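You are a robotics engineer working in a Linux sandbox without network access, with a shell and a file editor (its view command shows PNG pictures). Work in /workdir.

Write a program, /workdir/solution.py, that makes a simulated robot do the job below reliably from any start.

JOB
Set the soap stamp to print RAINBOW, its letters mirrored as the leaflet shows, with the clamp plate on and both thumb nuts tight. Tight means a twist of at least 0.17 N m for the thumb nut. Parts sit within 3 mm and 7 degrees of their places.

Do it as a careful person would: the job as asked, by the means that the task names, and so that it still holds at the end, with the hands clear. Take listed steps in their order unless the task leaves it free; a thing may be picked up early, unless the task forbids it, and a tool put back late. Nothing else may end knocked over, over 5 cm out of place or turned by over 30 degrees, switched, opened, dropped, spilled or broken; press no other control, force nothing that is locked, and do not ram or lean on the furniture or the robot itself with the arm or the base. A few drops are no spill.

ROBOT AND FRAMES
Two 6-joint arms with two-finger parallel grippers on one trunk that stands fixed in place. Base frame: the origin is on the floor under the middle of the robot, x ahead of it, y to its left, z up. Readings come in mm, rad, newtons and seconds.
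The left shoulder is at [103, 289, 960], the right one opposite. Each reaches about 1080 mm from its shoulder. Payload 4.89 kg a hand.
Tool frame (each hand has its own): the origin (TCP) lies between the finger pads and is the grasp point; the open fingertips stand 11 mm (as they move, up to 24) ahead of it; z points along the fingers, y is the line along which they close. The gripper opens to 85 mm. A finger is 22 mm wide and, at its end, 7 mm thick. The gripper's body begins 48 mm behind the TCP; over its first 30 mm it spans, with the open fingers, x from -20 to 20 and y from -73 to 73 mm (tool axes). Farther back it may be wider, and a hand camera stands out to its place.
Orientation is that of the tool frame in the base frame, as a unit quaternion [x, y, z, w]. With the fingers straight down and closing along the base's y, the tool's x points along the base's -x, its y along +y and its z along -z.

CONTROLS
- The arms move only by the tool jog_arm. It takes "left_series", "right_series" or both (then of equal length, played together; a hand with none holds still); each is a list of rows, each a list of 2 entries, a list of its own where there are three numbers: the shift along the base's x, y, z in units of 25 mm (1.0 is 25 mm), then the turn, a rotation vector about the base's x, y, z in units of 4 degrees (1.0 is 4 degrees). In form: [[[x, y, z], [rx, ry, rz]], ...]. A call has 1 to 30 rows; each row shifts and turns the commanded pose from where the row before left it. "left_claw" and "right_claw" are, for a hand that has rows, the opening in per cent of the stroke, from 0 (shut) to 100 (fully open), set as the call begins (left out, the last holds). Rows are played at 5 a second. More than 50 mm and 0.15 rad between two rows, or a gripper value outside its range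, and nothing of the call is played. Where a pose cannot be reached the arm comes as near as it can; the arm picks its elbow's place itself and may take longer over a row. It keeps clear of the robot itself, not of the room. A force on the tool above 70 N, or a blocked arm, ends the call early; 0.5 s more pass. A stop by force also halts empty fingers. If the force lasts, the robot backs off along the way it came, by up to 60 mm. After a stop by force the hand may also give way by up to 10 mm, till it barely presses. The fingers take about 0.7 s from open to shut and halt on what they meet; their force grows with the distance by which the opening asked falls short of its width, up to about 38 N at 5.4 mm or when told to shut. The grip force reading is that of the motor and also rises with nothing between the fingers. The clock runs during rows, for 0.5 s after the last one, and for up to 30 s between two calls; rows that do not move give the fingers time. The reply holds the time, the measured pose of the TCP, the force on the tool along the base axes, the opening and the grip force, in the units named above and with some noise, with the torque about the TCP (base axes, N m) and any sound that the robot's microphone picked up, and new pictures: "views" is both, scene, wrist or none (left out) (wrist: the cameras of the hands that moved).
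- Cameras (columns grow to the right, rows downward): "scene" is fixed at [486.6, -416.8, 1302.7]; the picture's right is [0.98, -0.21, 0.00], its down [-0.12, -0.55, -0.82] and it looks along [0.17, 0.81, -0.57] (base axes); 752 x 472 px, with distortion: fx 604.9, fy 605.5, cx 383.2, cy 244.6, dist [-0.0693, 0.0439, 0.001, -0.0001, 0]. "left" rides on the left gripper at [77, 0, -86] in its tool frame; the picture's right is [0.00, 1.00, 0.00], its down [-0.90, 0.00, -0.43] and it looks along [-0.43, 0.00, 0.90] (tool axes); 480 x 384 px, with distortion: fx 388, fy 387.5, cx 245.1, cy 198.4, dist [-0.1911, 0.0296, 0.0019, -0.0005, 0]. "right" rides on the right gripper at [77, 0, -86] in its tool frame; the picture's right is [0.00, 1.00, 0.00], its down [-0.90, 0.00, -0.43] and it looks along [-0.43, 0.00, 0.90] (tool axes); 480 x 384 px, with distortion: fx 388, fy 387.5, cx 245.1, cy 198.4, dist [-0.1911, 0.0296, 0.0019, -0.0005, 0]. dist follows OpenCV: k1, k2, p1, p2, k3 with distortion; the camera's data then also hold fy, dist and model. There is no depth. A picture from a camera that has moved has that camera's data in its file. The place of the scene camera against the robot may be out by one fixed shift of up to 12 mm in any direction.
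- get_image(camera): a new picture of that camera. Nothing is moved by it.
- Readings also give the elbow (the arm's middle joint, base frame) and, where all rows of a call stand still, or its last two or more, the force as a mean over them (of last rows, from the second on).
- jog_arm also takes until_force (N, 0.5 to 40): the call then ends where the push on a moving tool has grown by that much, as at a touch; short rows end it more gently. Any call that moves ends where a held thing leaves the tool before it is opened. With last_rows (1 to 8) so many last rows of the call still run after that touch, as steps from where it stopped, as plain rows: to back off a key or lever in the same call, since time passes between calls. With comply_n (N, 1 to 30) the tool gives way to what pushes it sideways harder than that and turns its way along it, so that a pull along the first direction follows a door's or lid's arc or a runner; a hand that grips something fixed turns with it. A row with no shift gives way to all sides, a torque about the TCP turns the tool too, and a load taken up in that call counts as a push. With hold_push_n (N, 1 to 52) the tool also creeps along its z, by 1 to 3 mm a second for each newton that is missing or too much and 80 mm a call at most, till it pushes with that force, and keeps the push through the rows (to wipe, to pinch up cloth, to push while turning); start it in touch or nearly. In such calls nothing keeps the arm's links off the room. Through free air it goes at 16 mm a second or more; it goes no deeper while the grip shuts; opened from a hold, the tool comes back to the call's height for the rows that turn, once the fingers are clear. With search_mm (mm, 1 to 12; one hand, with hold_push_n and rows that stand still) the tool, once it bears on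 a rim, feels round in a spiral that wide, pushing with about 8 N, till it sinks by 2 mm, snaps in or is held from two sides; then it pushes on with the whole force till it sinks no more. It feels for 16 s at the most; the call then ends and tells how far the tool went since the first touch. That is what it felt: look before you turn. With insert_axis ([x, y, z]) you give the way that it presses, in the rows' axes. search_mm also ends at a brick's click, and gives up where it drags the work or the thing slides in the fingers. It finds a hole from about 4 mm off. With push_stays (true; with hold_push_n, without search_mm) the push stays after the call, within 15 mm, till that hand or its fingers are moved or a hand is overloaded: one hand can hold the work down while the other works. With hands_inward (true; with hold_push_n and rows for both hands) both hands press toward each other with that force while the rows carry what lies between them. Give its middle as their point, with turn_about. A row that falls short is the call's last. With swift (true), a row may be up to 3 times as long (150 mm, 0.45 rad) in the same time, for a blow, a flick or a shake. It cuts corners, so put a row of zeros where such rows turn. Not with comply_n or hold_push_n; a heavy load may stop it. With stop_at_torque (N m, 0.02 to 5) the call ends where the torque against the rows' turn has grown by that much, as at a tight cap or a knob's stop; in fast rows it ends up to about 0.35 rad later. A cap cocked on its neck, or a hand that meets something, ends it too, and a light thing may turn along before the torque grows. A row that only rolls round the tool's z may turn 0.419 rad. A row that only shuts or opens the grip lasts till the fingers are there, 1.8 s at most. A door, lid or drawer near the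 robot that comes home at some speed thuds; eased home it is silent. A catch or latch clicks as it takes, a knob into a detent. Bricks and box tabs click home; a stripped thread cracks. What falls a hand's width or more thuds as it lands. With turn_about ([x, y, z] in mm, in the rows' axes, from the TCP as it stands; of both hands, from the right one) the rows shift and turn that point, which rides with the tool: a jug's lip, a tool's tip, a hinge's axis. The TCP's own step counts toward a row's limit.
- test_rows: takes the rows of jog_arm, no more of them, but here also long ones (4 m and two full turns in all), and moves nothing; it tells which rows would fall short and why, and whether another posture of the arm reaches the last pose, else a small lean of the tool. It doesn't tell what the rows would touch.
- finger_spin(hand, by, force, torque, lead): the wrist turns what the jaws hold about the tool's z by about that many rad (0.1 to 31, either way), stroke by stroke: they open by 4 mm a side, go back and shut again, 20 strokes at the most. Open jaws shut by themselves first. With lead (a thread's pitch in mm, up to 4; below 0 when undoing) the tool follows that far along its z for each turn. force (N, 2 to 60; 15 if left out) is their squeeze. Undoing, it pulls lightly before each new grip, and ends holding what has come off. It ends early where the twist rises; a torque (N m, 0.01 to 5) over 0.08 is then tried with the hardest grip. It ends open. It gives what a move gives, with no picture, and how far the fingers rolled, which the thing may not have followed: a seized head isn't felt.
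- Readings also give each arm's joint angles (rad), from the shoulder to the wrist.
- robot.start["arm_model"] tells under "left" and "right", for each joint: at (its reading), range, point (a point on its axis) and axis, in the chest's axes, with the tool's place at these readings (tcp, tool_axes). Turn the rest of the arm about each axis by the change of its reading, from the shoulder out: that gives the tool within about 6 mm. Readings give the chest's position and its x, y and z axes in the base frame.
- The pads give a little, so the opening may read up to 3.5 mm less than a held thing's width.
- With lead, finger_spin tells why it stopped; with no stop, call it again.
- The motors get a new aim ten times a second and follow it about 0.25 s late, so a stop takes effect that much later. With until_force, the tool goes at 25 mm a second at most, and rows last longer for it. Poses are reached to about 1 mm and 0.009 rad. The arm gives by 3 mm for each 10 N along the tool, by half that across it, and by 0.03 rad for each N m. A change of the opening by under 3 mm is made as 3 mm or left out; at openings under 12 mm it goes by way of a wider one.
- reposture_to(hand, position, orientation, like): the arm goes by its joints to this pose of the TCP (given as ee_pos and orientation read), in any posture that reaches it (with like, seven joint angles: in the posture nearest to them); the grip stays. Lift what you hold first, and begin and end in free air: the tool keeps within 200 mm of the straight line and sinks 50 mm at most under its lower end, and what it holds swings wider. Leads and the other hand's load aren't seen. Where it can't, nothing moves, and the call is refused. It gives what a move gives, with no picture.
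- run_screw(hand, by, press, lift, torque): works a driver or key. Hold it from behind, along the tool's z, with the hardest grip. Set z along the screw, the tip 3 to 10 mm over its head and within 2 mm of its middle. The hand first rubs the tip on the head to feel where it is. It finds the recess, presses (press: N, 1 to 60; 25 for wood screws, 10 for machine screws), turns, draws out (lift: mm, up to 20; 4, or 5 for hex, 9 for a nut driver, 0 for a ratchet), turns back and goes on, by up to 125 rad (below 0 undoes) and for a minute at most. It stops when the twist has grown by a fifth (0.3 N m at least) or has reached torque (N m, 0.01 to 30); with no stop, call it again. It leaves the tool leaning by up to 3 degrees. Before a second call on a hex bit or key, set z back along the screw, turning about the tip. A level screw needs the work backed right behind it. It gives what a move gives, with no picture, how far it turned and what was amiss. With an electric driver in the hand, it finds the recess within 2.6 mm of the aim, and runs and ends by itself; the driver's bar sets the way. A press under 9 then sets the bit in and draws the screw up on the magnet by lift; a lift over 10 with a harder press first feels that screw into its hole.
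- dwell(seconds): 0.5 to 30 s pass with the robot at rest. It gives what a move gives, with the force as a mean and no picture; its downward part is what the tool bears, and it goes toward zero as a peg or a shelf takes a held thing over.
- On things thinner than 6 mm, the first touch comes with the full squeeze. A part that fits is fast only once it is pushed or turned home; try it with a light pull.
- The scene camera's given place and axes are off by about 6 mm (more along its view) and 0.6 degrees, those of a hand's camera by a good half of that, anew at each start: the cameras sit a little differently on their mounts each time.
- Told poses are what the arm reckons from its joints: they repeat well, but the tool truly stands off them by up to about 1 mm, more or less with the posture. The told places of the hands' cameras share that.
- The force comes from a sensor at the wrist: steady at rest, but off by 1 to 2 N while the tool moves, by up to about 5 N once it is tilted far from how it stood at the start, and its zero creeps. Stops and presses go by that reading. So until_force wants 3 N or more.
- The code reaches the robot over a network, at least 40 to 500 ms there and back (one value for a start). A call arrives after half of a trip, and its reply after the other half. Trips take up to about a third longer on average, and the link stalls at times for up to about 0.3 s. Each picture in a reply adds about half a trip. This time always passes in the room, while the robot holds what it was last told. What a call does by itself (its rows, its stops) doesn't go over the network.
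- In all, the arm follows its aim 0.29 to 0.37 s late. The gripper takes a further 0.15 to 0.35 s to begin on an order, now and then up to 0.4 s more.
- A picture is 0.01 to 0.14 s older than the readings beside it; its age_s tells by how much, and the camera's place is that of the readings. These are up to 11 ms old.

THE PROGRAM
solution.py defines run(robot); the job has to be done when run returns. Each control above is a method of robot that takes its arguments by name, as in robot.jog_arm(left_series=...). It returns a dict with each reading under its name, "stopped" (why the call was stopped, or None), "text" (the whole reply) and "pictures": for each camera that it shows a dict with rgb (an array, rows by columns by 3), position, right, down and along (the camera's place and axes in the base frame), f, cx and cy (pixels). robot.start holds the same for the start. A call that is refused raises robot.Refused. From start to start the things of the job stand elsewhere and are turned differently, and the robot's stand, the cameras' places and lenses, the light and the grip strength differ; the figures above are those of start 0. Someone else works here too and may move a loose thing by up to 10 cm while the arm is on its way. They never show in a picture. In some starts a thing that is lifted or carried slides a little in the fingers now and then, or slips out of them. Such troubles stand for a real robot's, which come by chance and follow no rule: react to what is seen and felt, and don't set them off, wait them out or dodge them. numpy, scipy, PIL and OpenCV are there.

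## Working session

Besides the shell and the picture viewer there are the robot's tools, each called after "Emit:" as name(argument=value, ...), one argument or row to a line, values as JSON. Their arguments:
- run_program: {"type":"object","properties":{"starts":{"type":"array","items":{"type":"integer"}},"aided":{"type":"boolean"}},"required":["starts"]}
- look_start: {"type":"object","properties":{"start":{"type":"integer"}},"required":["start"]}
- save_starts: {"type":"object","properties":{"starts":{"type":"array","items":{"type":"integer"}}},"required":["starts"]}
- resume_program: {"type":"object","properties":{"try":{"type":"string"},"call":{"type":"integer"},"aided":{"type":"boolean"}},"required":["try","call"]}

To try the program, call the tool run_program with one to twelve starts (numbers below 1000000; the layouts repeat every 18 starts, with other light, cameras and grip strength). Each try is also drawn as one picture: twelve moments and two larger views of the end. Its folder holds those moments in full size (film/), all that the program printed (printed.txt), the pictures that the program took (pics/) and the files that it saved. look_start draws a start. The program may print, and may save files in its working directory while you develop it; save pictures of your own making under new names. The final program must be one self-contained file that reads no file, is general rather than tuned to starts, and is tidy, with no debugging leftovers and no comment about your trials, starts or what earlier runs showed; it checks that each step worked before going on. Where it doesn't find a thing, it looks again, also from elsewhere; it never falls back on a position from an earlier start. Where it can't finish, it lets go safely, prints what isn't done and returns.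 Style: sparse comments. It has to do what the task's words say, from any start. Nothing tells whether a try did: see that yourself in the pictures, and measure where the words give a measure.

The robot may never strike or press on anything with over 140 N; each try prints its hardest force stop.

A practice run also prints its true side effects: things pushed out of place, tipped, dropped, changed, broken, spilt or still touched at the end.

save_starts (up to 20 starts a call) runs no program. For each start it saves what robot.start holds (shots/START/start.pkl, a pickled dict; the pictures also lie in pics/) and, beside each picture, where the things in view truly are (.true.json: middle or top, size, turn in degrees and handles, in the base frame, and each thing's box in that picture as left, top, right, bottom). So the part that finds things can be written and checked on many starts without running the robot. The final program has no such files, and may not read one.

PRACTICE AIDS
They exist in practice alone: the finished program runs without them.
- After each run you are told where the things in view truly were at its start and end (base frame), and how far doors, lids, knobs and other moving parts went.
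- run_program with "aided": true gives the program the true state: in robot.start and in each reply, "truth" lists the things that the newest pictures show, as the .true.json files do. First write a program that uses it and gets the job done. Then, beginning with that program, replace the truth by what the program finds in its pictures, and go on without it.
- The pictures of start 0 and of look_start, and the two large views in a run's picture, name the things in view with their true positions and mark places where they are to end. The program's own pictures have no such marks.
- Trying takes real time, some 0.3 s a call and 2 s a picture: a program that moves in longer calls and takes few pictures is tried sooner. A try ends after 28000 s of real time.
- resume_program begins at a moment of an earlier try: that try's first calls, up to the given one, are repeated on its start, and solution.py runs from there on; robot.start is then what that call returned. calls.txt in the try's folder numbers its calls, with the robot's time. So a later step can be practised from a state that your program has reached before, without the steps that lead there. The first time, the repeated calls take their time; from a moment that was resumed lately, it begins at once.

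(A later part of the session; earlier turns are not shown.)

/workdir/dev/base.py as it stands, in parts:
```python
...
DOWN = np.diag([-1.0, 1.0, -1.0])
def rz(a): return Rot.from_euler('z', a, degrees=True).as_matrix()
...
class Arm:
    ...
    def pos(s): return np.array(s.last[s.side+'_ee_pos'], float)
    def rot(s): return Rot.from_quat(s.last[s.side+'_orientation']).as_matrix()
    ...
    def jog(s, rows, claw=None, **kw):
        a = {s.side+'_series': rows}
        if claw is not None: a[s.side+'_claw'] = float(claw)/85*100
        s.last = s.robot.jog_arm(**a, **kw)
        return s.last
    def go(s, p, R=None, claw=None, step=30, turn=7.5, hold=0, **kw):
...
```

View /workdir/view/a.png

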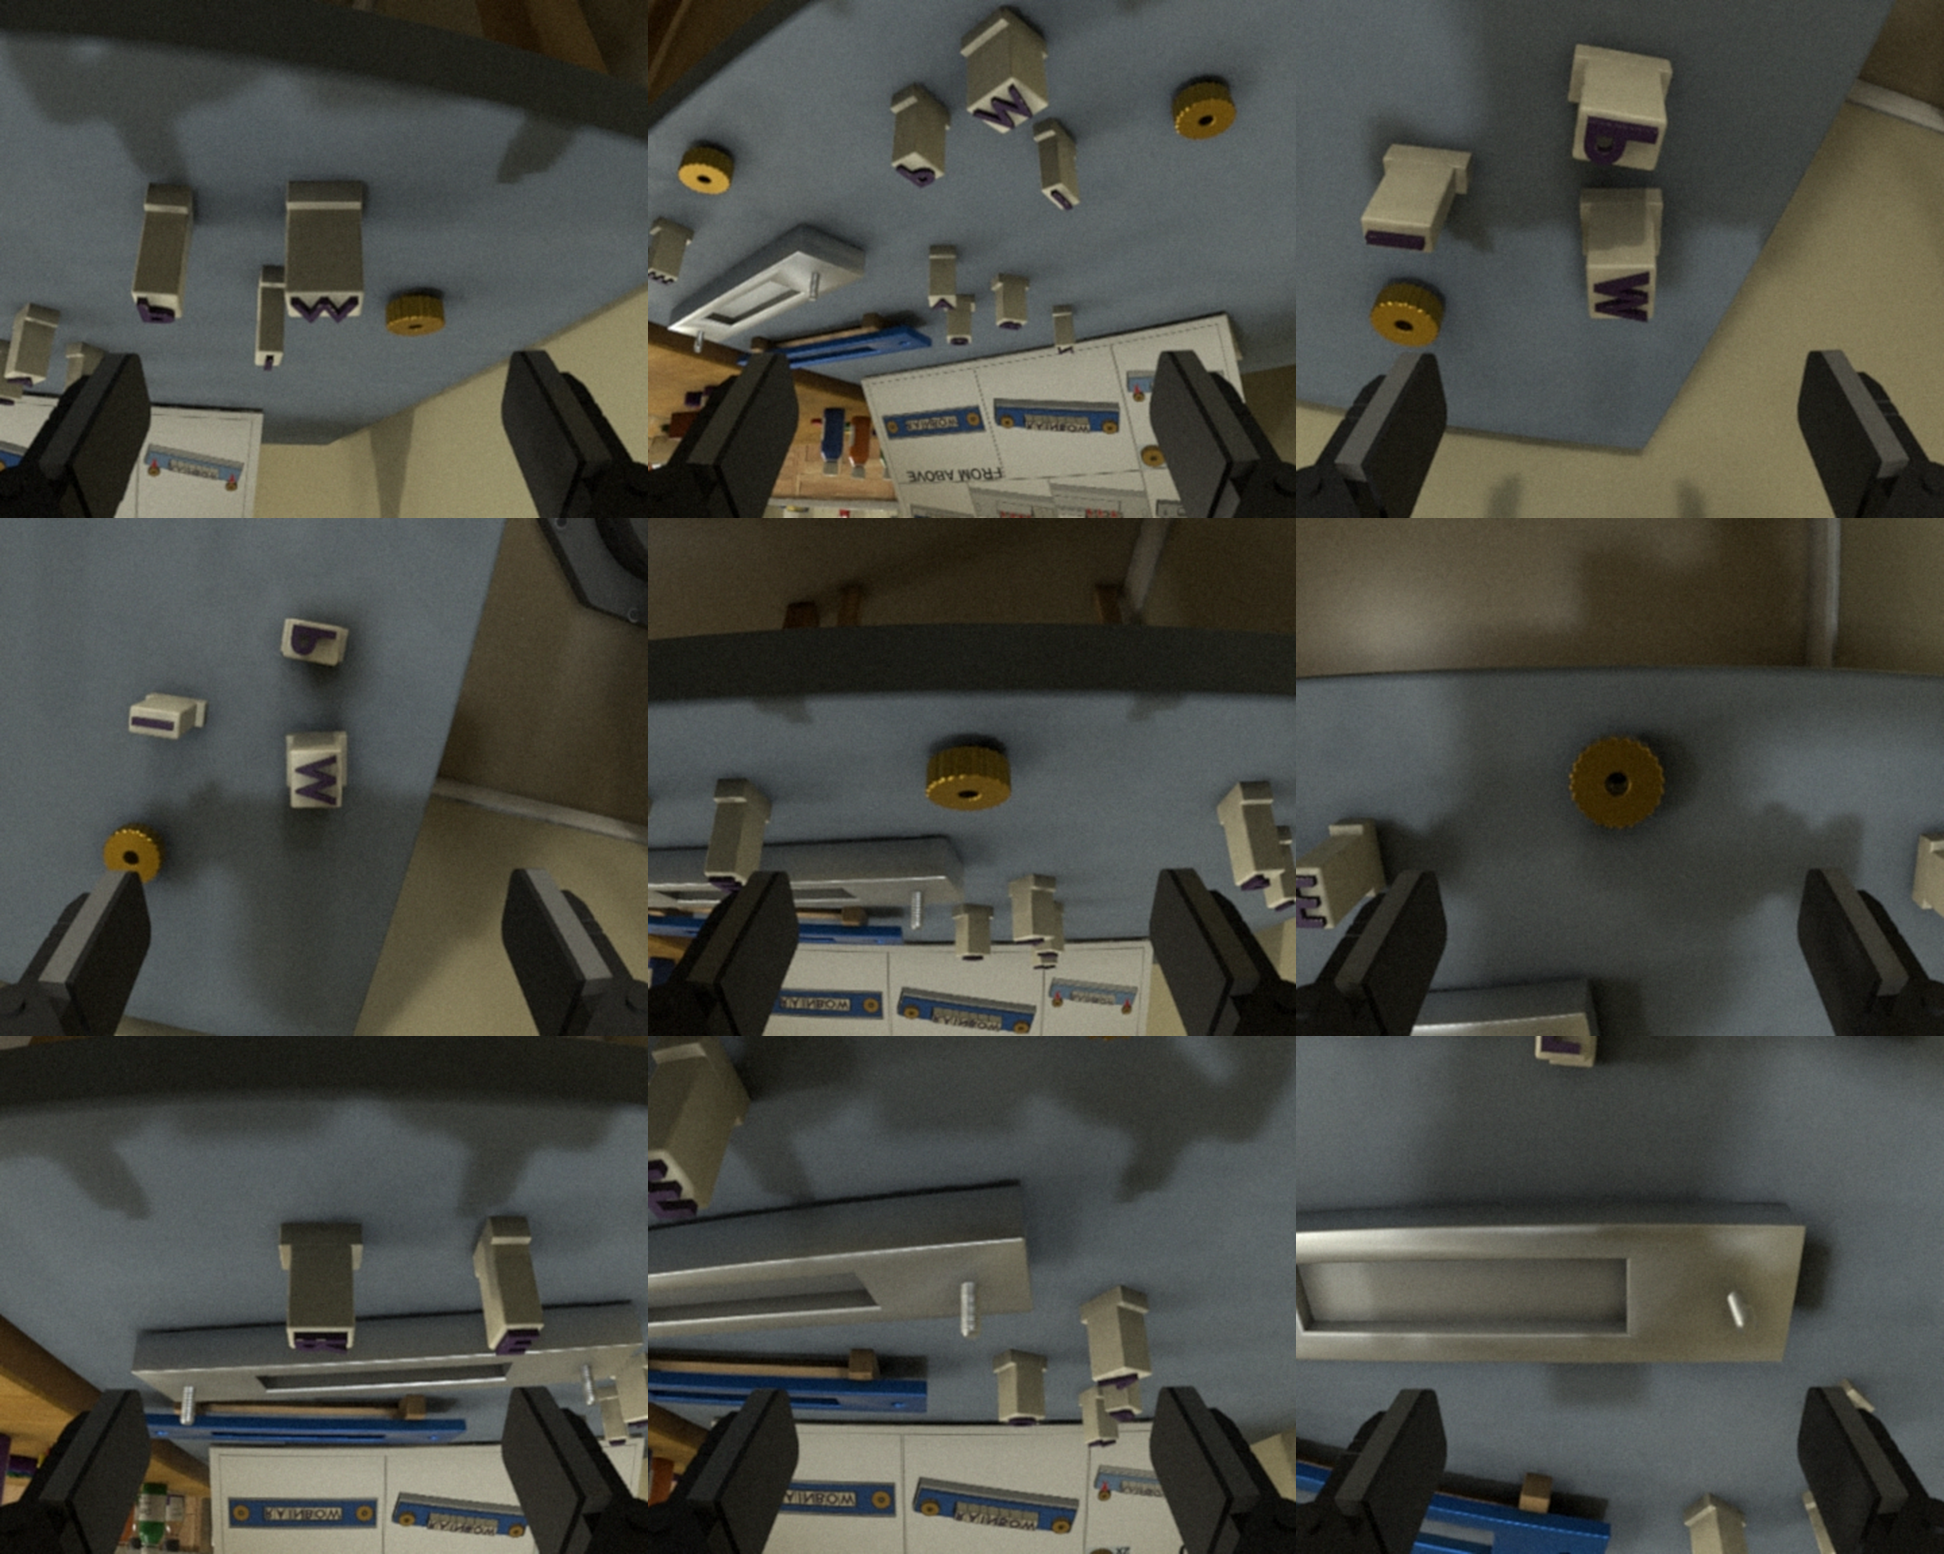

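```bash
cd /workdir; grep -n STOP -A1 runs/004_start0/printed.txt | cut -c1-260; grep small runs/004_start0/printed.txt | sed -e 's/rerr.* q/q/' | cut -c1-130 | sed -n '1,8p;26,28p'; python3 - <<'E'
import pickle,numpy as np
log=pickle.load(open('dev/log004.pkl','rb'))
print(log[1]['text'])
E
```

```text
2:STOP stopped in row 8 (left hand): the arm was blocked (forearm on something outside); the commanded pose is now the measured one
3:STOP stopped in row 2 (left hand): the arm was blocked (forearm on something outside); the commanded pose is now the measured one
4-[531, 442, 762] t 12.7 cmd [511.1 440.  874.9] pos [511.1, 440.0, 874.9] rerr [0. 0. 0.] F [1.9, 1.5, -0.9] T [-0.23, 0.18, -0.18] w 85.0 gf 0.1 q [-0.714, 0.063, 0.0, 2.59, 2.894, 0.918, -1.196] stop stopped in row 2 (left hand): the arm was blocked (forear
--
6:STOP stopped in row 4 (left hand): the arm was blocked (forearm on something outside); the commanded pose is now the measured one
7:STOP stopped in row 3 (left hand): the arm was blocked; the commanded pose is now the measured one
8-[531, 442, 772] t 24.9 cmd [525.8 452.  853.8] pos [525.8, 452.0, 853.8] rerr [0. 0. 0.] F [0.3, 0.5, 0.2] T [-0.09, 0.05, 0.0] w 85.0 gf 0.1 q [-0.436, 0.171, 0.0, 2.203, 2.337, 1.431, 1.368] stop stopped in row 3 (left hand): the arm was blocked; the comma
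small t 182.2 cmd [600.2 300.  880. ] pos [603.0, 299.6, 880.8] q [-0.024, 0.312, 0.0, 1.922, 2.238, 1.573, -0.024] stop None
small t 183.5 cmd [600.4 300.  880. ] pos [603.0, 299.6, 880.8] q [-0.024, 0.312, 0.0, 1.922, 2.238, 1.573, -0.024] stop None
small t 184.8 cmd [600.6 300.  880. ] pos [603.9, 299.4, 880.8] q [-0.024, 0.316, 0.0, 1.92, 2.236, 1.573, -0.024] stop None
small t 186.0 cmd [600.8 300.  880. ] pos [603.9, 299.4, 880.8] q [-0.024, 0.316, 0.0, 1.92, 2.236, 1.573, -0.024] stop None
small t 187.3 cmd [600.6 300.  880. ] pos [603.9, 299.4, 880.8] q [-0.024, 0.316, 0.0, 1.92, 2.236, 1.573, -0.024] stop None
small t 188.5 cmd [600.4 300.  880. ] pos [603.9, 299.4, 880.8] q [-0.024, 0.316, 0.0, 1.92, 2.236, 1.573, -0.024] stop None
small t 189.8 cmd [600.2 300.  880. ] pos [602.9, 299.5, 880.7] q [-0.024, 0.312, 0.0, 1.922, 2.238, 1.573, -0.024] stop None
small t 191.0 cmd [600. 300. 880.] pos [603.0, 299.5, 880.6] q [-0.024, 0.312, 0.0, 1.922, 2.238, 1.573, -0.024] stop None
small t 213.8 cmd [599.6 299.6 880. ] pos [603.0, 299.5, 880.6] q [-0.024, 0.312, 0.0, 1.922, 2.238, 1.573, -0.024] stop None
small t 215.0 cmd [599.6 299.6 879.7] pos [602.8, 298.6, 879.8] q [-0.023, 0.314, 0.0, 1.923, 2.239, 1.573, -0.023] stop None
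time_s: 12.7
left_ee_pos: [511.1, 440.0, 874.9]
left_orientation: [0.261, 0.904, -0.091, 0.325]
left_contact_force: [1.9, 1.5, -0.9]
left_torque: [-0.23, 0.18, -0.18]
left_grip_width: 85.0
left_gripper_force: 0.1
left_joint angles: [-0.714, 0.063, 0.0, 2.59, 2.894, 0.918, -1.196]
left_elbow: [85.0, 432.0, 1384.1]
right_ee_pos: [450.0, -329.1, 1080.4]
right_orientation: [0.0, 1.0, 0.001, 0.0]
right_contact_force: [0.3, 0.0, 0.2]
right_torque: [0.01, 0.04, 0.0]
right_grip_width: 85.0
right_gripper_force: 0.0
right_joint angles: [-0.113, -0.267, 0.0, 1.96, 1.693, 1.569, -0.112]
right_elbow: [-50.0, -399.8, 1370.0]
left joints allow a turn about the tool's z of: [1.745, -4.189]
the left forearm leant on something, up to 61 N
chest position: [0.0, 0.1, 960.0]
chest axes: [[1.0, 0.0, 0.0], [0.0, 1.0, 0.0], [0.0, 0.0, 1.0]]
hardest press of base, trunk or arm so far: 59 N
stops so far: 2
stopped in row 2 (left hand): the arm was blocked (forearm on something outside); the commanded pose is now the measured one
```

View /workdir/runs/004_start0/film.png

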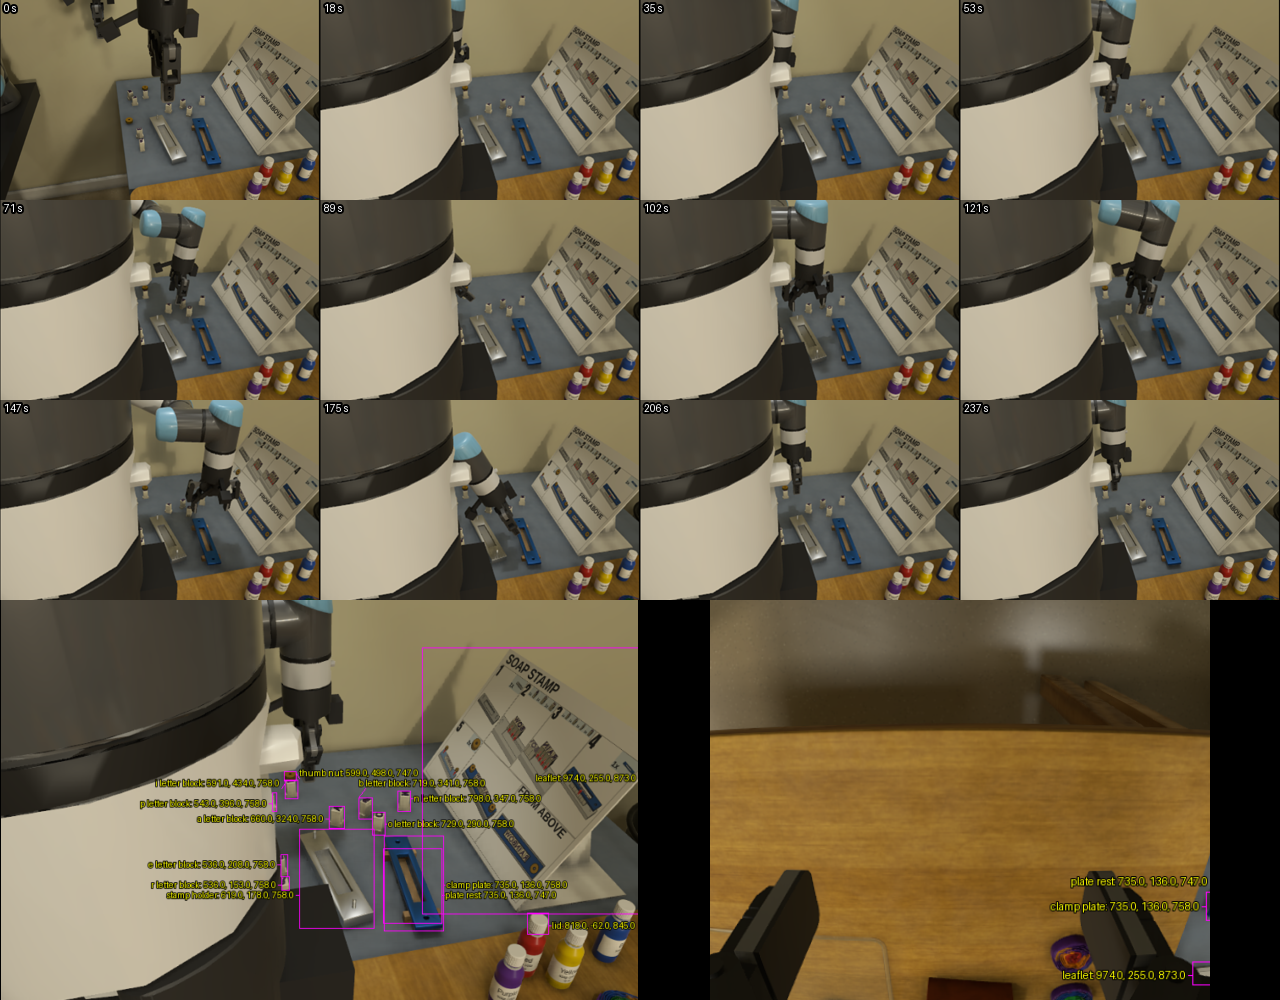

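```bash
cd /workdir; cat > dev/e3.py <<'E'
def run(robot):
    L = Arm(robot, 'left'); Rr = Arm(robot, 'right')
    Rr.go([400,-150,1080])
    def sh(tag):
        print(tag, 'cmd', np.round(L.p,2), 'err', np.round(L.pos()-L.p,2), np.round(np.degrees(Rot.from_matrix(L.rot()@L.R.T).as_rotvec()),2))
    R0=rz(-82)@DOWN
    P=np.array([620,180,850.])
    L.go(P,R0,hold=3); sh('start')
    for k in range(4):
        L.go(P+[100,70,30],rz(20)@DOWN); sh('out'); L.go(P,R0,hold=2); sh('back')
    for ax in range(3):
        for k in range(14):
            d=np.zeros(3); d[ax]=.2
            L.go(L.p+d,hold=1); sh('s%d'%ax)
    rng=np.random.default_rng(0)
    for dz in [2,5,10]:
      for k in range(6):
        T=P+np.r_[rng.uniform(-.6,.6,2),0]
        rows=L.rows(T+[0,0,dz],R0,n=1); L.p=T+[0,0,dz]
        rows+=L.rows(T,R0,n=1); L.p=T
        L.jog(rows+[[[0,0,0],[0,0,0]]]*2); sh('hop%d'%dz)
    for k in range(10):
        L.go(L.p,rz(.15)@L.R,hold=1); sh('rot')
E
cat dev/base.py dev/e3.py > solution.py
```

```text
(no output)
```

Emit:
run_program(
  starts=[0],
)

```text
start 0: the program ran to its end; ended at 116 s after 80 calls; force stops 0; side effects: none; picture: runs/005_start0/film.png
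truly, at the start (base frame, mm): stamp holder middle [619.0, 178.0, 758.0], turned -82.0 degrees; w letter block middle [531.0, 442.0, 758.0], turned 104.0 degrees; o letter block middle [729.0, 290.0, 758.0], turned -32.0 degrees; b letter block middle [719.0, 341.0, 758.0], turned -55.0 degrees; n letter block middle [798.0, 347.0, 758.0], turned 70.0 degrees; i letter block middle [591.0, 434.0, 758.0], turned -86.0 degrees; a letter block middle [660.0, 324.0, 758.0], turned 57.0 degrees; r letter block middle [536.0, 153.0, 758.0], turned 180.0 degrees; clamp plate middle [735.0, 136.0, 758.0], turned -95.0 degrees; thumb nut middle [511.0, 291.0, 747.0], turned -178.0 degrees; thumb nut middle [599.0, 498.0, 747.0], turned 111.0 degrees; p letter block middle [543.0, 396.0, 758.0], turned -87.0 degrees; lid middle [767.0, -100.0, 845.0], turned -20.0 degrees; lid middle [818.0, -62.0, 845.0], turned -40.0 degrees; e letter block middle [536.0, 208.0, 758.0], turned -88.0 degrees; purple dye bottle middle [767.0, -100.0, 805.0], turned -20.0 degrees
truly, at the end (base frame, mm): stamp holder middle [619.0, 178.0, 758.0], turned -82.0 degrees; w letter block middle [531.0, 442.0, 758.0], turned 104.0 degrees; o letter block middle [729.0, 290.0, 758.0], turned -32.0 degrees; b letter block middle [719.0, 341.0, 758.0], turned -55.0 degrees; n letter block middle [798.0, 347.0, 758.0], turned 70.0 degrees; i letter block middle [591.0, 434.0, 758.0], turned -86.0 degrees; a letter block middle [660.0, 324.0, 758.0], turned 57.0 degrees; r letter block middle [536.0, 153.0, 758.0], turned 180.0 degrees; clamp plate middle [735.0, 136.0, 758.0], turned -95.0 degrees; thumb nut middle [511.0, 291.0, 747.0], turned -178.0 degrees; thumb nut middle [599.0, 498.0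, 747.0], turned 111.0 degrees; e letter block middle [536.0, 208.0, 758.0], turned -88.0 degrees; plate rest middle [735.0, 136.0, 747.0], turned -95.0 degrees; p letter block middle [543.0, 396.0, 758.0], turned -87.0 degrees; lid middle [818.0, -62.0, 845.0], turned -40.0 degrees; lid middle [767.0, -100.0, 845.0], turned -20.0 degrees
-0.2  0.6 -0.6] [ 0.09 -0.08  0.03]
s2 cmd [622.8 182.8 852. ] err [-0.2  0.6 -0.7] [ 0.09 -0.08  0.03]
s2 cmd [622.8 182.8 852.2] err [-0.2  0.6 -0.9] [ 0.09 -0.08  0.03]
s2 cmd [622.8 182.8 852.4] err [-0.4  0.5  0.2] [ 0.09 -0.08  0.03]
s2 cmd [622.8 182.8 852.6] err [-0.4  0.5 -0.1] [ 0.09 -0.08  0.03]
s2 cmd [622.8 182.8 852.8] err [-0.4  0.5 -0.2] [ 0.09 -0.08  0.03]
hop2 cmd [620.16 179.72 850.  ] err [-0.46  0.18 -0.4 ] [ 0.09 -0.08  0.03]
hop2 cmd [619.45 179.42 850.  ] err [-0.25  0.58 -0.3 ] [ 0.09 -0.08  0.03]
hop2 cmd [620.38 180.5  850.  ] err [-0.38  0.5  -0.2 ] [ 0.09 -0.08  0.03]
hop2 cmd [620.13 180.28 850.  ] err [-0.13  0.62 -0.1 ] [ 0.09 -0.08  0.03]
hop2 cmd [620.05 180.52 850.  ] err [-0.05  0.38 -0.2 ] [ 0.09 -0.08  0.03]
hop2 cmd [620.38 179.4  850.  ] err [-0.88  0.3   0.1 ] [ 0.09 -0.08  0.03]
hop5 cmd [620.43 179.44 850.  ] err [-0.83  0.16 -0.1 ] [ 0.09 -0.08  0.03]
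hop5 cmd [620.28 179.61 850.  ] err [-0.58 -0.01  0.  ] [ 0.09 -0.08  0.03]
hop5 cmd [620.44 180.05 850.  ] err [-0.34  0.55 -0.2 ] [ 0.09 -0.08  0.03]
hop5 cmd [619.76 179.91 850.  ] err [-0.46  0.69  0.1 ] [ 0.09 -0.08  0.03]
hop5 cmd [619.43 179.55 850.  ] err [-0.33  0.25  0.3 ] [ 0.09 -0.08  0.03]
hop5 cmd [620.2  180.18 850.  ] err [-0.7   0.42  0.3 ] [ 0.09 -0.08  0.03]
hop10 cmd [620.14 179.86 850.  ] err [-1.04  0.84 -0.4 ] [ 0.09 -0.08  0.03]
hop10 cmd [620.6  180.58 850.  ] err [-1.    0.12 -0.1 ] [ 0.09 -0.08  0.03]
hop10 cmd [620.22 180.18 850.  ] err [-0.72  0.42  0.  ] [ 0.09 -0.08  0.03]
hop10 cmd [620.23 179.87 850.  ] err [-0.73  0.73 -0.4 ] [ 0.09 -0.08  0.03]
hop10 cmd [619.56 180.27 850.  ] err [-0.96  0.43  0.1 ] [ 0.09 -0.08  0.03]
hop10 cmd [620.03 179.77 850.  ] err [-0.53  0.63 -0.4 ] [ 0.09 -0.08  0.03]
rot cmd [620.03 179.77 850.  ] err [-0.53  0.63 -0.3 ] [ 0.09 -0.08 -0.12]
rot cmd [620.03 179.77 850.  ] err [-0.53  0.63 -0.3 ] [ 0.09 -0.07  0.21]
rot cmd [620.03 179.77 850.  ] err [-0.53  0.63 -0.3 ] [ 0.09 -0.07  0.06]
rot cmd [620.03 179.77 850.  ] err [-0.53  0.63 -0.3 ] [ 0.09 -0.07 -0.09]
rot cmd [620.03 179.77 850.  ] err [-0.53  0.63 -0.3 ] [ 0.09 -0.07 -0.24]
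rot cmd [620.03 179.77 850.  ] err [-0.53  0.63 -0.3 ] [ 0.09 -0.07  0.11]
rot cmd [620.03 179.77 850.  ] err [-0.53  0.63 -0.3 ] [ 0.09 -0.07 -0.04]
rot cmd [620.03 179.77 850.  ] err [-0.53  0.63 -0.3 ] [ 0.09 -0.07 -0.19]
rot cmd [620.03 179.77 850.  ] err [-0.53  0.63 -0.3 ] [ 0.09 -0.07  0.14]
rot cmd [620.03 179.77 850.  ] err [-0.53  0.63 -0.3 ] [ 0.09 -0.07 -0.01]
```

```bash
cd /workdir; cat runs/005_start0/printed.txt
```

```text
start cmd [620. 180. 850.] err [-0.7  0.   0. ] [0.   0.   0.03]
out cmd [720. 250. 880.] err [-0.4  0.7 -0.9] [-0.27  0.19 -0.08]
back cmd [620. 180. 850.] err [-0.5  0.8  0.3] [0.16 0.01 0.19]
out cmd [720. 250. 880.] err [-0.9  0.7 -1. ] [ 0.13 -0.09  0.04]
back cmd [620. 180. 850.] err [-0.8  0.7 -0.4] [ 0.01 -0.16  0.19]
out cmd [720. 250. 880.] err [-1.3  0.9 -0.6] [-0.15  0.21  0.04]
back cmd [620. 180. 850.] err [-0.2  1.   0.2] [ 0.01 -0.16 -0.13]
out cmd [720. 250. 880.] err [-0.6  0.9 -1.4] [-0.15  0.21  0.04]
back cmd [620. 180. 850.] err [-0.3  0.8 -0.4] [ 0.09 -0.08 -0.13]
s0 cmd [620.2 180.  850. ] err [-0.5  0.9 -0.5] [ 0.09 -0.08  0.03]
s0 cmd [620.4 180.  850. ] err [-0.7  0.9 -0.4] [ 0.09 -0.08  0.03]
s0 cmd [620.6 180.  850. ] err [-0.9  0.9 -0.4] [ 0.09 -0.08  0.03]
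s0 cmd [620.8 180.  850. ] err [-1.1  0.9 -0.4] [ 0.09 -0.08  0.03]
s0 cmd [621. 180. 850.] err [-1.3  0.9 -0.4] [ 0.09 -0.08  0.03]
s0 cmd [621.2 180.  850. ] err [-0.3  0.8 -0.6] [ 0.09 -0.08  0.03]
s0 cmd [621.4 180.  850. ] err [-0.5  0.8 -0.5] [ 0.09 -0.08  0.03]
s0 cmd [621.6 180.  850. ] err [-0.7  0.8 -0.5] [ 0.09 -0.08  0.03]
s0 cmd [621.8 180.  850. ] err [-0.9  0.8 -0.5] [ 0.09 -0.08  0.03]
s0 cmd [622. 180. 850.] err [-1.1  0.8 -0.5] [ 0.09 -0.08  0.03]
s0 cmd [622.2 180.  850. ] err [-0.6  0.4 -0.6] [ 0.09 -0.08  0.03]
s0 cmd [622.4 180.  850. ] err [-0.8  0.4 -0.5] [ 0.09 -0.08  0.03]
s0 cmd [622.6 180.  850. ] err [-1.   0.5 -0.5] [ 0.09 -0.08  0.03]
s0 cmd [622.8 180.  850. ] err [-1.2  0.5 -0.5] [ 0.09 -0.08  0.03]
s1 cmd [622.8 180.2 850. ] err [-1.2  0.3 -0.5] [ 0.09 -0.08  0.03]
s1 cmd [622.8 180.4 850. ] err [-1.2  0.  -0.5] [ 0.09 -0.08  0.03]
s1 cmd [622.8 180.6 850. ] err [-0.7  0.9 -0.6] [ 0.09 -0.08  0.03]
s1 cmd [622.8 180.8 850. ] err [-0.7  0.6 -0.7] [ 0.09 -0.08  0.03]
s1 cmd [622.8 181.  850. ] err [-0.7  0.4 -0.6] [ 0.09 -0.08  0.03]
s1 cmd [622.8 181.2 850. ] err [-0.7  0.2 -0.7] [ 0.09 -0.08  0.03]
s1 cmd [622.8 181.4 850. ] err [-0.7  0.  -0.6] [ 0.09 -0.08  0.03]
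s1 cmd [622.8 181.6 850. ] err [-0.2  0.9 -0.5] [ 0.09 -0.08  0.03]
s1 cmd [622.8 181.8 850. ] err [-0.2  0.6 -0.5] [ 0.09 -0.08  0.03]
s1 cmd [622.8 182.  850. ] err [-0.2  0.4 -0.5] [ 0.09 -0.08  0.03]
s1 cmd [622.8 182.2 850. ] err [-0.2  0.2 -0.5] [ 0.09 -0.08  0.03]
s1 cmd [622.8 182.4 850. ] err [-0.2  0.  -0.5] [ 0.09 -0.08  0.03]
s1 cmd [622.8 182.6 850. ] err [-0.2 -0.2 -0.5] [ 0.09 -0.08  0.03]
s1 cmd [622.8 182.8 850. ] err [-0.4  0.6 -0.4] [ 0.09 -0.08  0.03]
s2 cmd [622.8 182.8 850.2] err [-0.4  0.6 -0.7] [ 0.09 -0.08  0.03]
s2 cmd [622.8 182.8 850.4] err [-0.3  0.7  0.2] [ 0.09 -0.08  0.03]
s2 cmd [622.8 182.8 850.6] err [-0.3  0.7 -0.1] [ 0.09 -0.08  0.03]
s2 cmd [622.8 182.8 850.8] err [-0.3  0.7 -0.3] [ 0.09 -0.08  0.03]
s2 cmd [622.8 182.8 851. ] err [-0.3  0.7 -0.5] [ 0.09 -0.08  0.03]
s2 cmd [622.8 182.8 851.2] err [-0.3  0.7 -0.7] [ 0.09 -0.08  0.03]
s2 cmd [622.8 182.8 851.4] err [-0.2  0.6 -0.1] [ 0.09 -0.08  0.03]
s2 cmd [622.8 182.8 851.6] err [-0.2  0.6 -0.4] [ 0.09 -0.08  0.03]
s2 cmd [622.8 182.8 851.8] err [-0.2  0.6 -0.6] [ 0.09 -0.08  0.03]
s2 cmd [622.8 182.8 852. ] err [-0.2  0.6 -0.7] [ 0.09 -0.08  0.03]
s2 cmd [622.8 182.8 852.2] err [-0.2  0.6 -0.9] [ 0.09 -0.08  0.03]
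s2 cmd [622.8 182.8 852.4] err [-0.4  0.5  0.2] [ 0.09 -0.08  0.03]
s2 cmd [622.8 182.8 852.6] err [-0.4  0.5 -0.1] [ 0.09 -0.08  0.03]
s2 cmd [622.8 182.8 852.8] err [-0.4  0.5 -0.2] [ 0.09 -0.08  0.03]
hop2 cmd [620.16 179.72 850.  ] err [-0.46  0.18 -0.4 ] [ 0.09 -0.08  0.03]
hop2 cmd [619.45 179.42 850.  ] err [-0.25  0.58 -0.3 ] [ 0.09 -0.08  0.03]
hop2 cmd [620.38 180.5  850.  ] err [-0.38  0.5  -0.2 ] [ 0.09 -0.08  0.03]
hop2 cmd [620.13 180.28 850.  ] err [-0.13  0.62 -0.1 ] [ 0.09 -0.08  0.03]
hop2 cmd [620.05 180.52 850.  ] err [-0.05  0.38 -0.2 ] [ 0.09 -0.08  0.03]
hop2 cmd [620.38 179.4  850.  ] err [-0.88  0.3   0.1 ] [ 0.09 -0.08  0.03]
hop5 cmd [620.43 179.44 850.  ] err [-0.83  0.16 -0.1 ] [ 0.09 -0.08  0.03]
hop5 cmd [620.28 179.61 850.  ] err [-0.58 -0.01  0.  ] [ 0.09 -0.08  0.03]
hop5 cmd [620.44 180.05 850.  ] err [-0.34  0.55 -0.2 ] [ 0.09 -0.08  0.03]
hop5 cmd [619.76 179.91 850.  ] err [-0.46  0.69  0.1 ] [ 0.09 -0.08  0.03]
hop5 cmd [619.43 179.55 850.  ] err [-0.33  0.25  0.3 ] [ 0.09 -0.08  0.03]
hop5 cmd [620.2  180.18 850.  ] err [-0.7   0.42  0.3 ] [ 0.09 -0.08  0.03]
hop10 cmd [620.14 179.86 850.  ] err [-1.04  0.84 -0.4 ] [ 0.09 -0.08  0.03]
hop10 cmd [620.6  180.58 850.  ] err [-1.    0.12 -0.1 ] [ 0.09 -0.08  0.03]
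hop10 cmd [620.22 180.18 850.  ] err [-0.72  0.42  0.  ] [ 0.09 -0.08  0.03]
hop10 cmd [620.23 179.87 850.  ] err [-0.73  0.73 -0.4 ] [ 0.09 -0.08  0.03]
hop10 cmd [619.56 180.27 850.  ] err [-0.96  0.43  0.1 ] [ 0.09 -0.08  0.03]
hop10 cmd [620.03 179.77 850.  ] err [-0.53  0.63 -0.4 ] [ 0.09 -0.08  0.03]
rot cmd [620.03 179.77 850.  ] err [-0.53  0.63 -0.3 ] [ 0.09 -0.08 -0.12]
rot cmd [620.03 179.77 850.  ] err [-0.53  0.63 -0.3 ] [ 0.09 -0.07  0.21]
rot cmd [620.03 179.77 850.  ] err [-0.53  0.63 -0.3 ] [ 0.09 -0.07  0.06]
rot cmd [620.03 179.77 850.  ] err [-0.53  0.63 -0.3 ] [ 0.09 -0.07 -0.09]
rot cmd [620.03 179.77 850.  ] err [-0.53  0.63 -0.3 ] [ 0.09 -0.07 -0.24]
rot cmd [620.03 179.77 850.  ] err [-0.53  0.63 -0.3 ] [ 0.09 -0.07  0.11]
rot cmd [620.03 179.77 850.  ] err [-0.53  0.63 -0.3 ] [ 0.09 -0.07 -0.04]
rot cmd [620.03 179.77 850.  ] err [-0.53  0.63 -0.3 ] [ 0.09 -0.07 -0.19]
rot cmd [620.03 179.77 850.  ] err [-0.53  0.63 -0.3 ] [ 0.09 -0.07  0.14]
rot cmd [620.03 179.77 850.  ] err [-0.53  0.63 -0.3 ] [ 0.09 -0.07 -0.01]
```

```bash
cd /workdir; cat > dev/geo.py <<'E'
import numpy as np, cv2, json, glob, pickle
from scipy.spatial.transform import Rotation as Rot
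from scipy.optimize import least_squares
from scipy.ndimage import map_coordinates
def rz(a): return Rot.from_euler('z', a, degrees=True).as_matrix()
def load(f):
    d=json.load(open(f[:-4]+'.json')); d['rgb']=cv2.imread(f)[:,:,::-1].copy(); d['file']=f; return d
class Cam:
    def __init__(s,d,c=np.zeros(6)):
        s.d=d; A=np.array([d['right'],d['down'],d['along']]).T
        u,_,vt=np.linalg.svd(A); s.R0=u@vt; s.p0=np.array(d['position'],float); s.set(c)
        s.img=d['rgb'].astype(np.float32)
    def set(s,c):
        s.p=s.p0+s.R0@c[:3]; s.R=s.R0@Rot.from_rotvec(np.radians(c[3:6])).as_matrix(); s.k=1+(c[6]/100 if len(c)>6 else 0)
    def proj(s,P):
        q=(P-s.p)@s.R; z=np.maximum(q[...,2],1); x=q[...,0]/z; y=q[...,1]/z; r=np.minimum(x*x+y*y,1.5); k1,k2,p1,p2,k3=s.d['dist']
        g=1+k1*r+k2*r*r
        return np.stack([s.d['cx']+s.k*s.d['f']*(x*g+2*p1*x*y+p2*(r+2*x*x)), s.d['cy']+s.k*s.d['fy']*(y*g+p1*(r+2*y*y)+2*p2*x*y)],-1)
    def samp(s,uv):
        return np.stack([map_coordinates(s.img[:,:,k],[uv[...,1],uv[...,0]],order=1,mode='nearest') for k in range(3)],-1)
def rect(a,b,z,x0=0,y0=0):
    c=[(x0-a,y0-b,z),(x0+a,y0-b,z),(x0+a,y0+b,z),(x0-a,y0+b,z)]
    return [(c[i],c[(i+1)%4]) for i in range(4)]
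def hit(P,C,lo,hi):
    d=C-P; d=np.where(abs(d)<1e-9,1e-9,d); t1=(lo-P)/d; t2=(hi-P)/d
    a=np.minimum(t1,t2).max(-1); b=np.maximum(t1,t2).min(-1)
    return (a<b)&(b>0)&(a<1)
E
cat > dev/m1.py <<'E'
import sys; sys.path.insert(0,'dev')
from geo import *
files=sorted(glob.glob('runs/003_start0/pics/*left.png'))[8:]+sorted(glob.glob('runs/004_start0/pics/*left.png'))[1:30]
cams=[Cam(load(f)) for f in files]
objs=dict(H=(619,178,-82),C=(735,136,-95),W=(531,442,104),O=(729,290,-32),B=(719,341,-55),N=(798,347,70),I=(591,434,-86),A=(660,324,57),R=(536,153,180),P=(543,396,-87),E=(536,208,-88))
wid=dict(W=21,O=17,B=14,N=15,I=10,A=16,R=14,P=13,E=12)
par={f'c{i}':0. for i in range(7)}
for k,v in objs.items(): par.update({k+'x':v[0],k+'y':v[1],k+'a':v[2]})
for k,v in wid.items(): par[k+'w']=v
par.update(z0=740,bh=33.5,bd=19,fd=24,fh=7,hl=212,hw=48,hh=16,pl=109,pw=25,px=0,py=0,pd=7,cl=208,cw=40,cz=22,wl=109,ww=20,wx=0,wy=0,sx1=-89,sx2=89,sh=37,sr=2.5,hx1=-89,hx2=89,hr=3.7)
import os
if os.path.exists('dev/par.pkl'): par.update(pickle.load(open('dev/par.pkl','rb')))
def circ(x,y,z,r,n=12):
    a=np.linspace(0,2*np.pi,n+1); r=r/np.cos(np.pi/n); c=np.c_[x+r*np.cos(a),y+r*np.sin(a),z+0*a]; return [(c[i],c[i+1]) for i in range(n)]
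def shape(k,p,C):
    if k=='H':
        S=rect(p['hl']/2,p['hw']/2,p['hh'])+rect(p['pl']/2,p['pw']/2,p['hh'],p['px'],p['py'])
        for sx in(p['sx1'],p['sx2']):
            d=np.array([C[1],-(C[0]-sx)]); d=d/np.linalg.norm(d)*p['sr']
            for sg in(1,-1): S.append(((sx+sg*d[0],sg*d[1],p['hh']+2),(sx+sg*d[0],sg*d[1],p['sh']-2)))
        return S,[((-p['hl']/2,-p['hw']/2,0),(p['hl']/2,p['hw']/2,p['hh']))]
    if k=='C':
        S=rect(p['cl']/2,p['cw']/2,p['cz'])+rect(p['wl']/2,p['ww']/2,p['cz'],p['wx'],p['wy'])+circ(p['hx1'],0,p['cz'],p['hr'])+circ(p['hx2'],0,p['cz'],p['hr'])
        return S,[((-p['cl']/2,-p['cw']/2,14),(p['cl']/2,p['cw']/2,p['cz']))]
    w=p[k+'w']/2; b=p['bd']/2; f=p['fd']/2; S=rect(w,b,p['bh'])+rect(w,f,0)
    for sy in(1,-1):
        S.append(((-w,sy*f,p['fh']),(w,sy*f,p['fh'])))
        S.append(((-w,sy*b,p['fh']),(w,sy*b,p['fh'])))
        for sx in(1,-1): S+= [((sx*w,sy*b,p['fh']),(sx*w,sy*b,p['bh'])),((sx*w,sy*f,0),(sx*w,sy*f,p['fh']))]
    return S,[((-w,-b,0),(w,b,p['bh'])),((-w,-f,0),(w,f,p['fh'])),((-w+1,-b+2,0),(w-1,b-2,36))]
def pose(k,p): return np.array([p[k+'x'],p[k+'y'],p['z0']]),rz(p[k+'a'])
def setc(p):
    for c in cams: c.set(np.array([p[f'c{i}'] for i in range(7)]))
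def finger(uv): 
    u,v=uv[:,0],uv[:,1]; return (v>250)&((u<122)|(u>362))|(u<8)|(u>472)|(v<8)|(v>376)
def measure(p,rng):
    setc(p); M=[]
    for ci,c in enumerate(cams):
        for k in objs:
            o,R=pose(k,p); Cl=(c.p-o)@R
            if np.linalg.norm(Cl)>330: continue
            S,_=shape(k,p,Cl); S=np.array(S,float); L=np.linalg.norm(S[:,1]-S[:,0],axis=1)
            idx=[];tt=[]
            for i,l in enumerate(L):
                n=max(1,int((l-2)/2.5)); t=(np.arange(n)+.5)/n; t=(t*(l-2)+1)/l if l>3 else t
                idx+= [i]*n; tt+=list(t)
            idx=np.array(idx);tt=np.array(tt)[:,None]
            P=(S[idx,0]*(1-tt)+S[idx,1]*tt)@R.T+o; T=((S[idx,1]-S[idx,0])/L[idx,None])@R.T
            vis=np.ones(len(P),bool)
            for k2 in objs:
                o2,R2=pose(k2,p); C2=(c.p-o2)@R2
                for lo,hi in shape(k2,p,C2)[1]:
                    m=.15 if k2==k else -1.5
                    vis&=~hit((P-o2)@R2,C2,np.array(lo)+m,np.array(hi)-m)
            uv=c.proj(P); t=c.proj(P+T*.5)-uv; tl=np.linalg.norm(t,axis=1); t/=tl[:,None]+1e-9; n=np.c_[-t[:,1],t[:,0]]
            q=(P-c.p)@c.R
            vis&=~finger(uv)&(tl>.25)&(np.hypot(q[:,0],q[:,1])<.9*q[:,2])
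            if vis.sum()<3: continue
            uv,t,n,idx,tt=uv[vis],t[vis],n[vis],idx[vis],tt[vis]
            s=np.arange(-rng-1,rng+1.01,.5)
            g=c.samp(uv[:,None,None]+n[:,None,None]*s[None,:,None,None]+t[:,None,None]*np.array([-1.5,-.5,.5,1.5])[None,None,:,None]).mean(2)
            G=np.linalg.norm(g[:,3:]-g[:,:-3],axis=-1); sm=(s[3:]+s[:-3])/2
            j=np.argmax(G[:,1:-1]*np.exp(-.5*(sm[1:-1]/rng)**2),1)+1; a=np.arange(len(j)); y0,y1,y2=G[a,j-1],G[a,j],G[a,j+1]
            ok=(y1>=y0)&(y1>=y2)&(y1>12); off=sm[j]+.5*.5*(y0-y2)/(y0-2*y1+y2-1e-9)
            M.append((ci,k,idx[ok],tt[ok],(uv+n*off[:,None])[ok],n[ok]))
    return M
def res(p,M):
    setc(p); out=[]
    for ci,k,idx,tt,uv,n in M:
        o,R=pose(k,p); c=cams[ci]; S=np.array(shape(k,p,(c.p-o)@R)[0],float)
        P=(S[idx,0]*(1-tt)+S[idx,1]*tt)@R.T+o
        sh=np.array([p.get(f'v{ci}{a}',0) for a in 'xyz'])
        out.append(((c.proj(P+sh)-uv)*n).sum(1))
    return out
def solve(p,M,keys,sc):
    from scipy.sparse import lil_matrix
    for it in range(3):
        r0=res(p,M); J=[]
        for k in keys:
            q=dict(p); q[k]=q.get(k,0)+.01
            if k[0]=='v': sel=[i for i,m in enumerate(M) if m[0]==int(k[1:-1])]
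            elif k[0].isupper(): sel=[i for i,m in enumerate(M) if m[1]==k[0]]
            else: sel=list(range(len(M)))
            r1=dict(zip(sel,res(q,[M[i] for i in sel])))
            J.append(np.concatenate([(r1[i]-r0[i])/.01 if i in r1 else 0*r0[i] for i in range(len(M))]))
        J=np.array(J).T; r=np.concatenate(r0); d=np.zeros(len(keys))
        pr=np.array([30. if k[0]=='v' else 0 for k in keys]); x0=np.array([p.get(k,0) for k in keys])
        for _ in range(8):
            w=1/(1+((r+J@d)/sc)**2); d=-np.linalg.solve(J.T@(J*w[:,None])+np.diag(pr+.05),J.T@(w*r)+pr*x0)
        for k,x in zip(keys,d): p[k]=p.get(k,0)+x
        if abs(d).max()<.3: break
    print('med',np.median(abs(r+J@d)),len(r))
def draw(p,ids,out):
    setc(p); ims=[]
    for ci in ids:
        c=cams[ci]; im=cv2.resize(c.d['rgb'][:,:,::-1],None,fx=2,fy=2,interpolation=cv2.INTER_CUBIC); im=cv2.convertScaleAbs(im,alpha=1.4)
        for k in objs:
            o,R=pose(k,p); S=np.array(shape(k,p,(c.p-o)@R)[0],float); sh=np.array([p.get(f'v{ci}{a}',0) for a in 'xyz'])
            for a,b in S:
                P=np.linspace(a,b,max(2,int(np.linalg.norm(a-b)/1.5)))@R.T+o+sh; q=(P-c.p)@c.R
                for (u,v),qq in zip(c.proj(P),q):
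                    if 0<u<479 and 0<v<383 and np.hypot(qq[0],qq[1])<qq[2]: im[int(round(v*2+.5)),int(round(u*2+.5))]=(0,0,255)
        ims.append(im)
    cv2.imwrite(out,np.vstack([np.hstack(ims[i:i+2]) for i in range(0,len(ims),2)]))
if __name__=='__main__':
    stage=sys.argv[1]
    if stage=='a':
        for rng,keys in [(10,[f'c{i}' for i in range(6)]),(6,[f'c{i}' for i in range(6)]),(5,[k for k in par if k not in('c6','pd','sh')]),(3,[k for k in par if k not in('c6','pd','sh')]),(2.5,[k for k in par if k not in('c6','pd','sh')])]:
            M=measure(par,rng); solve(par,M,keys,rng/5)
    if stage=='b':
        for rng in (2.5,2):
            M=measure(par,rng); solve(par,M,[k for k in par if k not in('pd','sh') and k[0]!='v']+[f'v{i}{a}' for i in range(len(cams)) for a in 'xyz'],.35)
    pickle.dump(par,open('dev/par.pkl','wb'))
    print({k:round(float(v),2) for k,v in par.items() if k[0]!='v'})
    print([[round(float(par.get(f'v{i}{a}',0)),2) for a in 'xyz'] for i in range(len(cams))])
    draw(par,[2,4,12,16],'view/a.png')
E
rm -f dev/par.pkl; time python3 dev/m1.py a
```

```text
med 1.6482674526884906 11486
med 1.1904898662615084 10867
med 0.43630478412885004 10388
med 0.3329556312216537 10320
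med 0.3063814921967777 9913
{'c0': 0.76, 'c1': 0.98, 'c2': 0.38, 'c3': 0.29, 'c4': 0.39, 'c5': 0.27, 'c6': 0.0, 'Hx': 619.17, 'Hy': 178.44, 'Ha': -81.96, 'Cx': 735.57, 'Cy': 136.21, 'Ca': -95.18, 'Wx': 531.66, 'Wy': 441.64, 'Wa': 103.84, 'Ox': 729.27, 'Oy': 289.94, 'Oa': -31.68, 'Bx': 718.89, 'By': 340.36, 'Ba': -53.78, 'Nx': 798.22, 'Ny': 346.38, 'Na': 70.23, 'Ix': 590.95, 'Iy': 434.25, 'Ia': -86.44, 'Ax': 659.71, 'Ay': 324.11, 'Aa': 57.15, 'Rx': 536.32, 'Ry': 152.62, 'Ra': 179.47, 'Px': 543.24, 'Py': 395.99, 'Pa': -87.44, 'Ex': 536.57, 'Ey': 207.87, 'Ea': -88.04, 'Ww': 21.0, 'Ow': 16.81, 'Bw': 13.31, 'Nw': 15.02, 'Iw': 9.15, 'Aw': 16.01, 'Rw': 14.19, 'Pw': 12.18, 'Ew': 11.3, 'z0': 740.57, 'bh': 33.38, 'bd': 17.79, 'fd': 24.11, 'fh': 7.6, 'hl': 211.89, 'hw': 47.24, 'hh': 19.3, 'pl': 109.04, 'pw': 25.79, 'px': -0.01, 'py': -0.21, 'pd': 7.0, 'cl': 208.27, 'cw': 39.41, 'cz': 20.89, 'wl': 110.83, 'ww': 19.5, 'wx': 0.09, 'wy': 0.02, 'sx1': -87.91, 'sx2': 87.99, 'sh': 37.0, 'sr': 2.9, 'hx1': -87.91, 'hx2': 89.17, 'hr': 3.62}
[[0.0, 0.0, 0.0], [0.0, 0.0, 0.0], [0.0, 0.0, 0.0], [0.0, 0.0, 0.0], [0.0, 0.0, 0.0], [0.0, 0.0, 0.0], [0.0, 0.0, 0.0], [0.0, 0.0, 0.0], [0.0, 0.0, 0.0], [0.0, 0.0, 0.0], [0.0, 0.0, 0.0], [0.0, 0.0, 0.0], [0.0, 0.0, 0.0], [0.0, 0.0, 0.0], [0.0, 0.0, 0.0], [0.0, 0.0, 0.0], [0.0, 0.0, 0.0], [0.0, 0.0, 0.0], [0.0, 0.0, 0.0], [0.0, 0.0, 0.0], [0.0, 0.0, 0.0], [0.0, 0.0, 0.0], [0.0, 0.0, 0.0], [0.0, 0.0, 0.0], [0.0, 0.0, 0.0], [0.0, 0.0, 0.0], [0.0, 0.0, 0.0], [0.0, 0.0, 0.0], [0.0, 0.0, 0.0], [0.0, 0.0, 0.0], [0.0, 0.0, 0.0], [0.0, 0.0, 0.0], [0.0, 0.0, 0.0], [0.0, 0.0, 0.0], [0.0, 0.0, 0.0], [0.0, 0.0, 0.0], [0.0, 0.0, 0.0], [0.0, 0.0, 0.0], [0.0, 0.0, 0.0]]
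real	0m6.096s
user	0m6.365s
sys	0m0.268s
```

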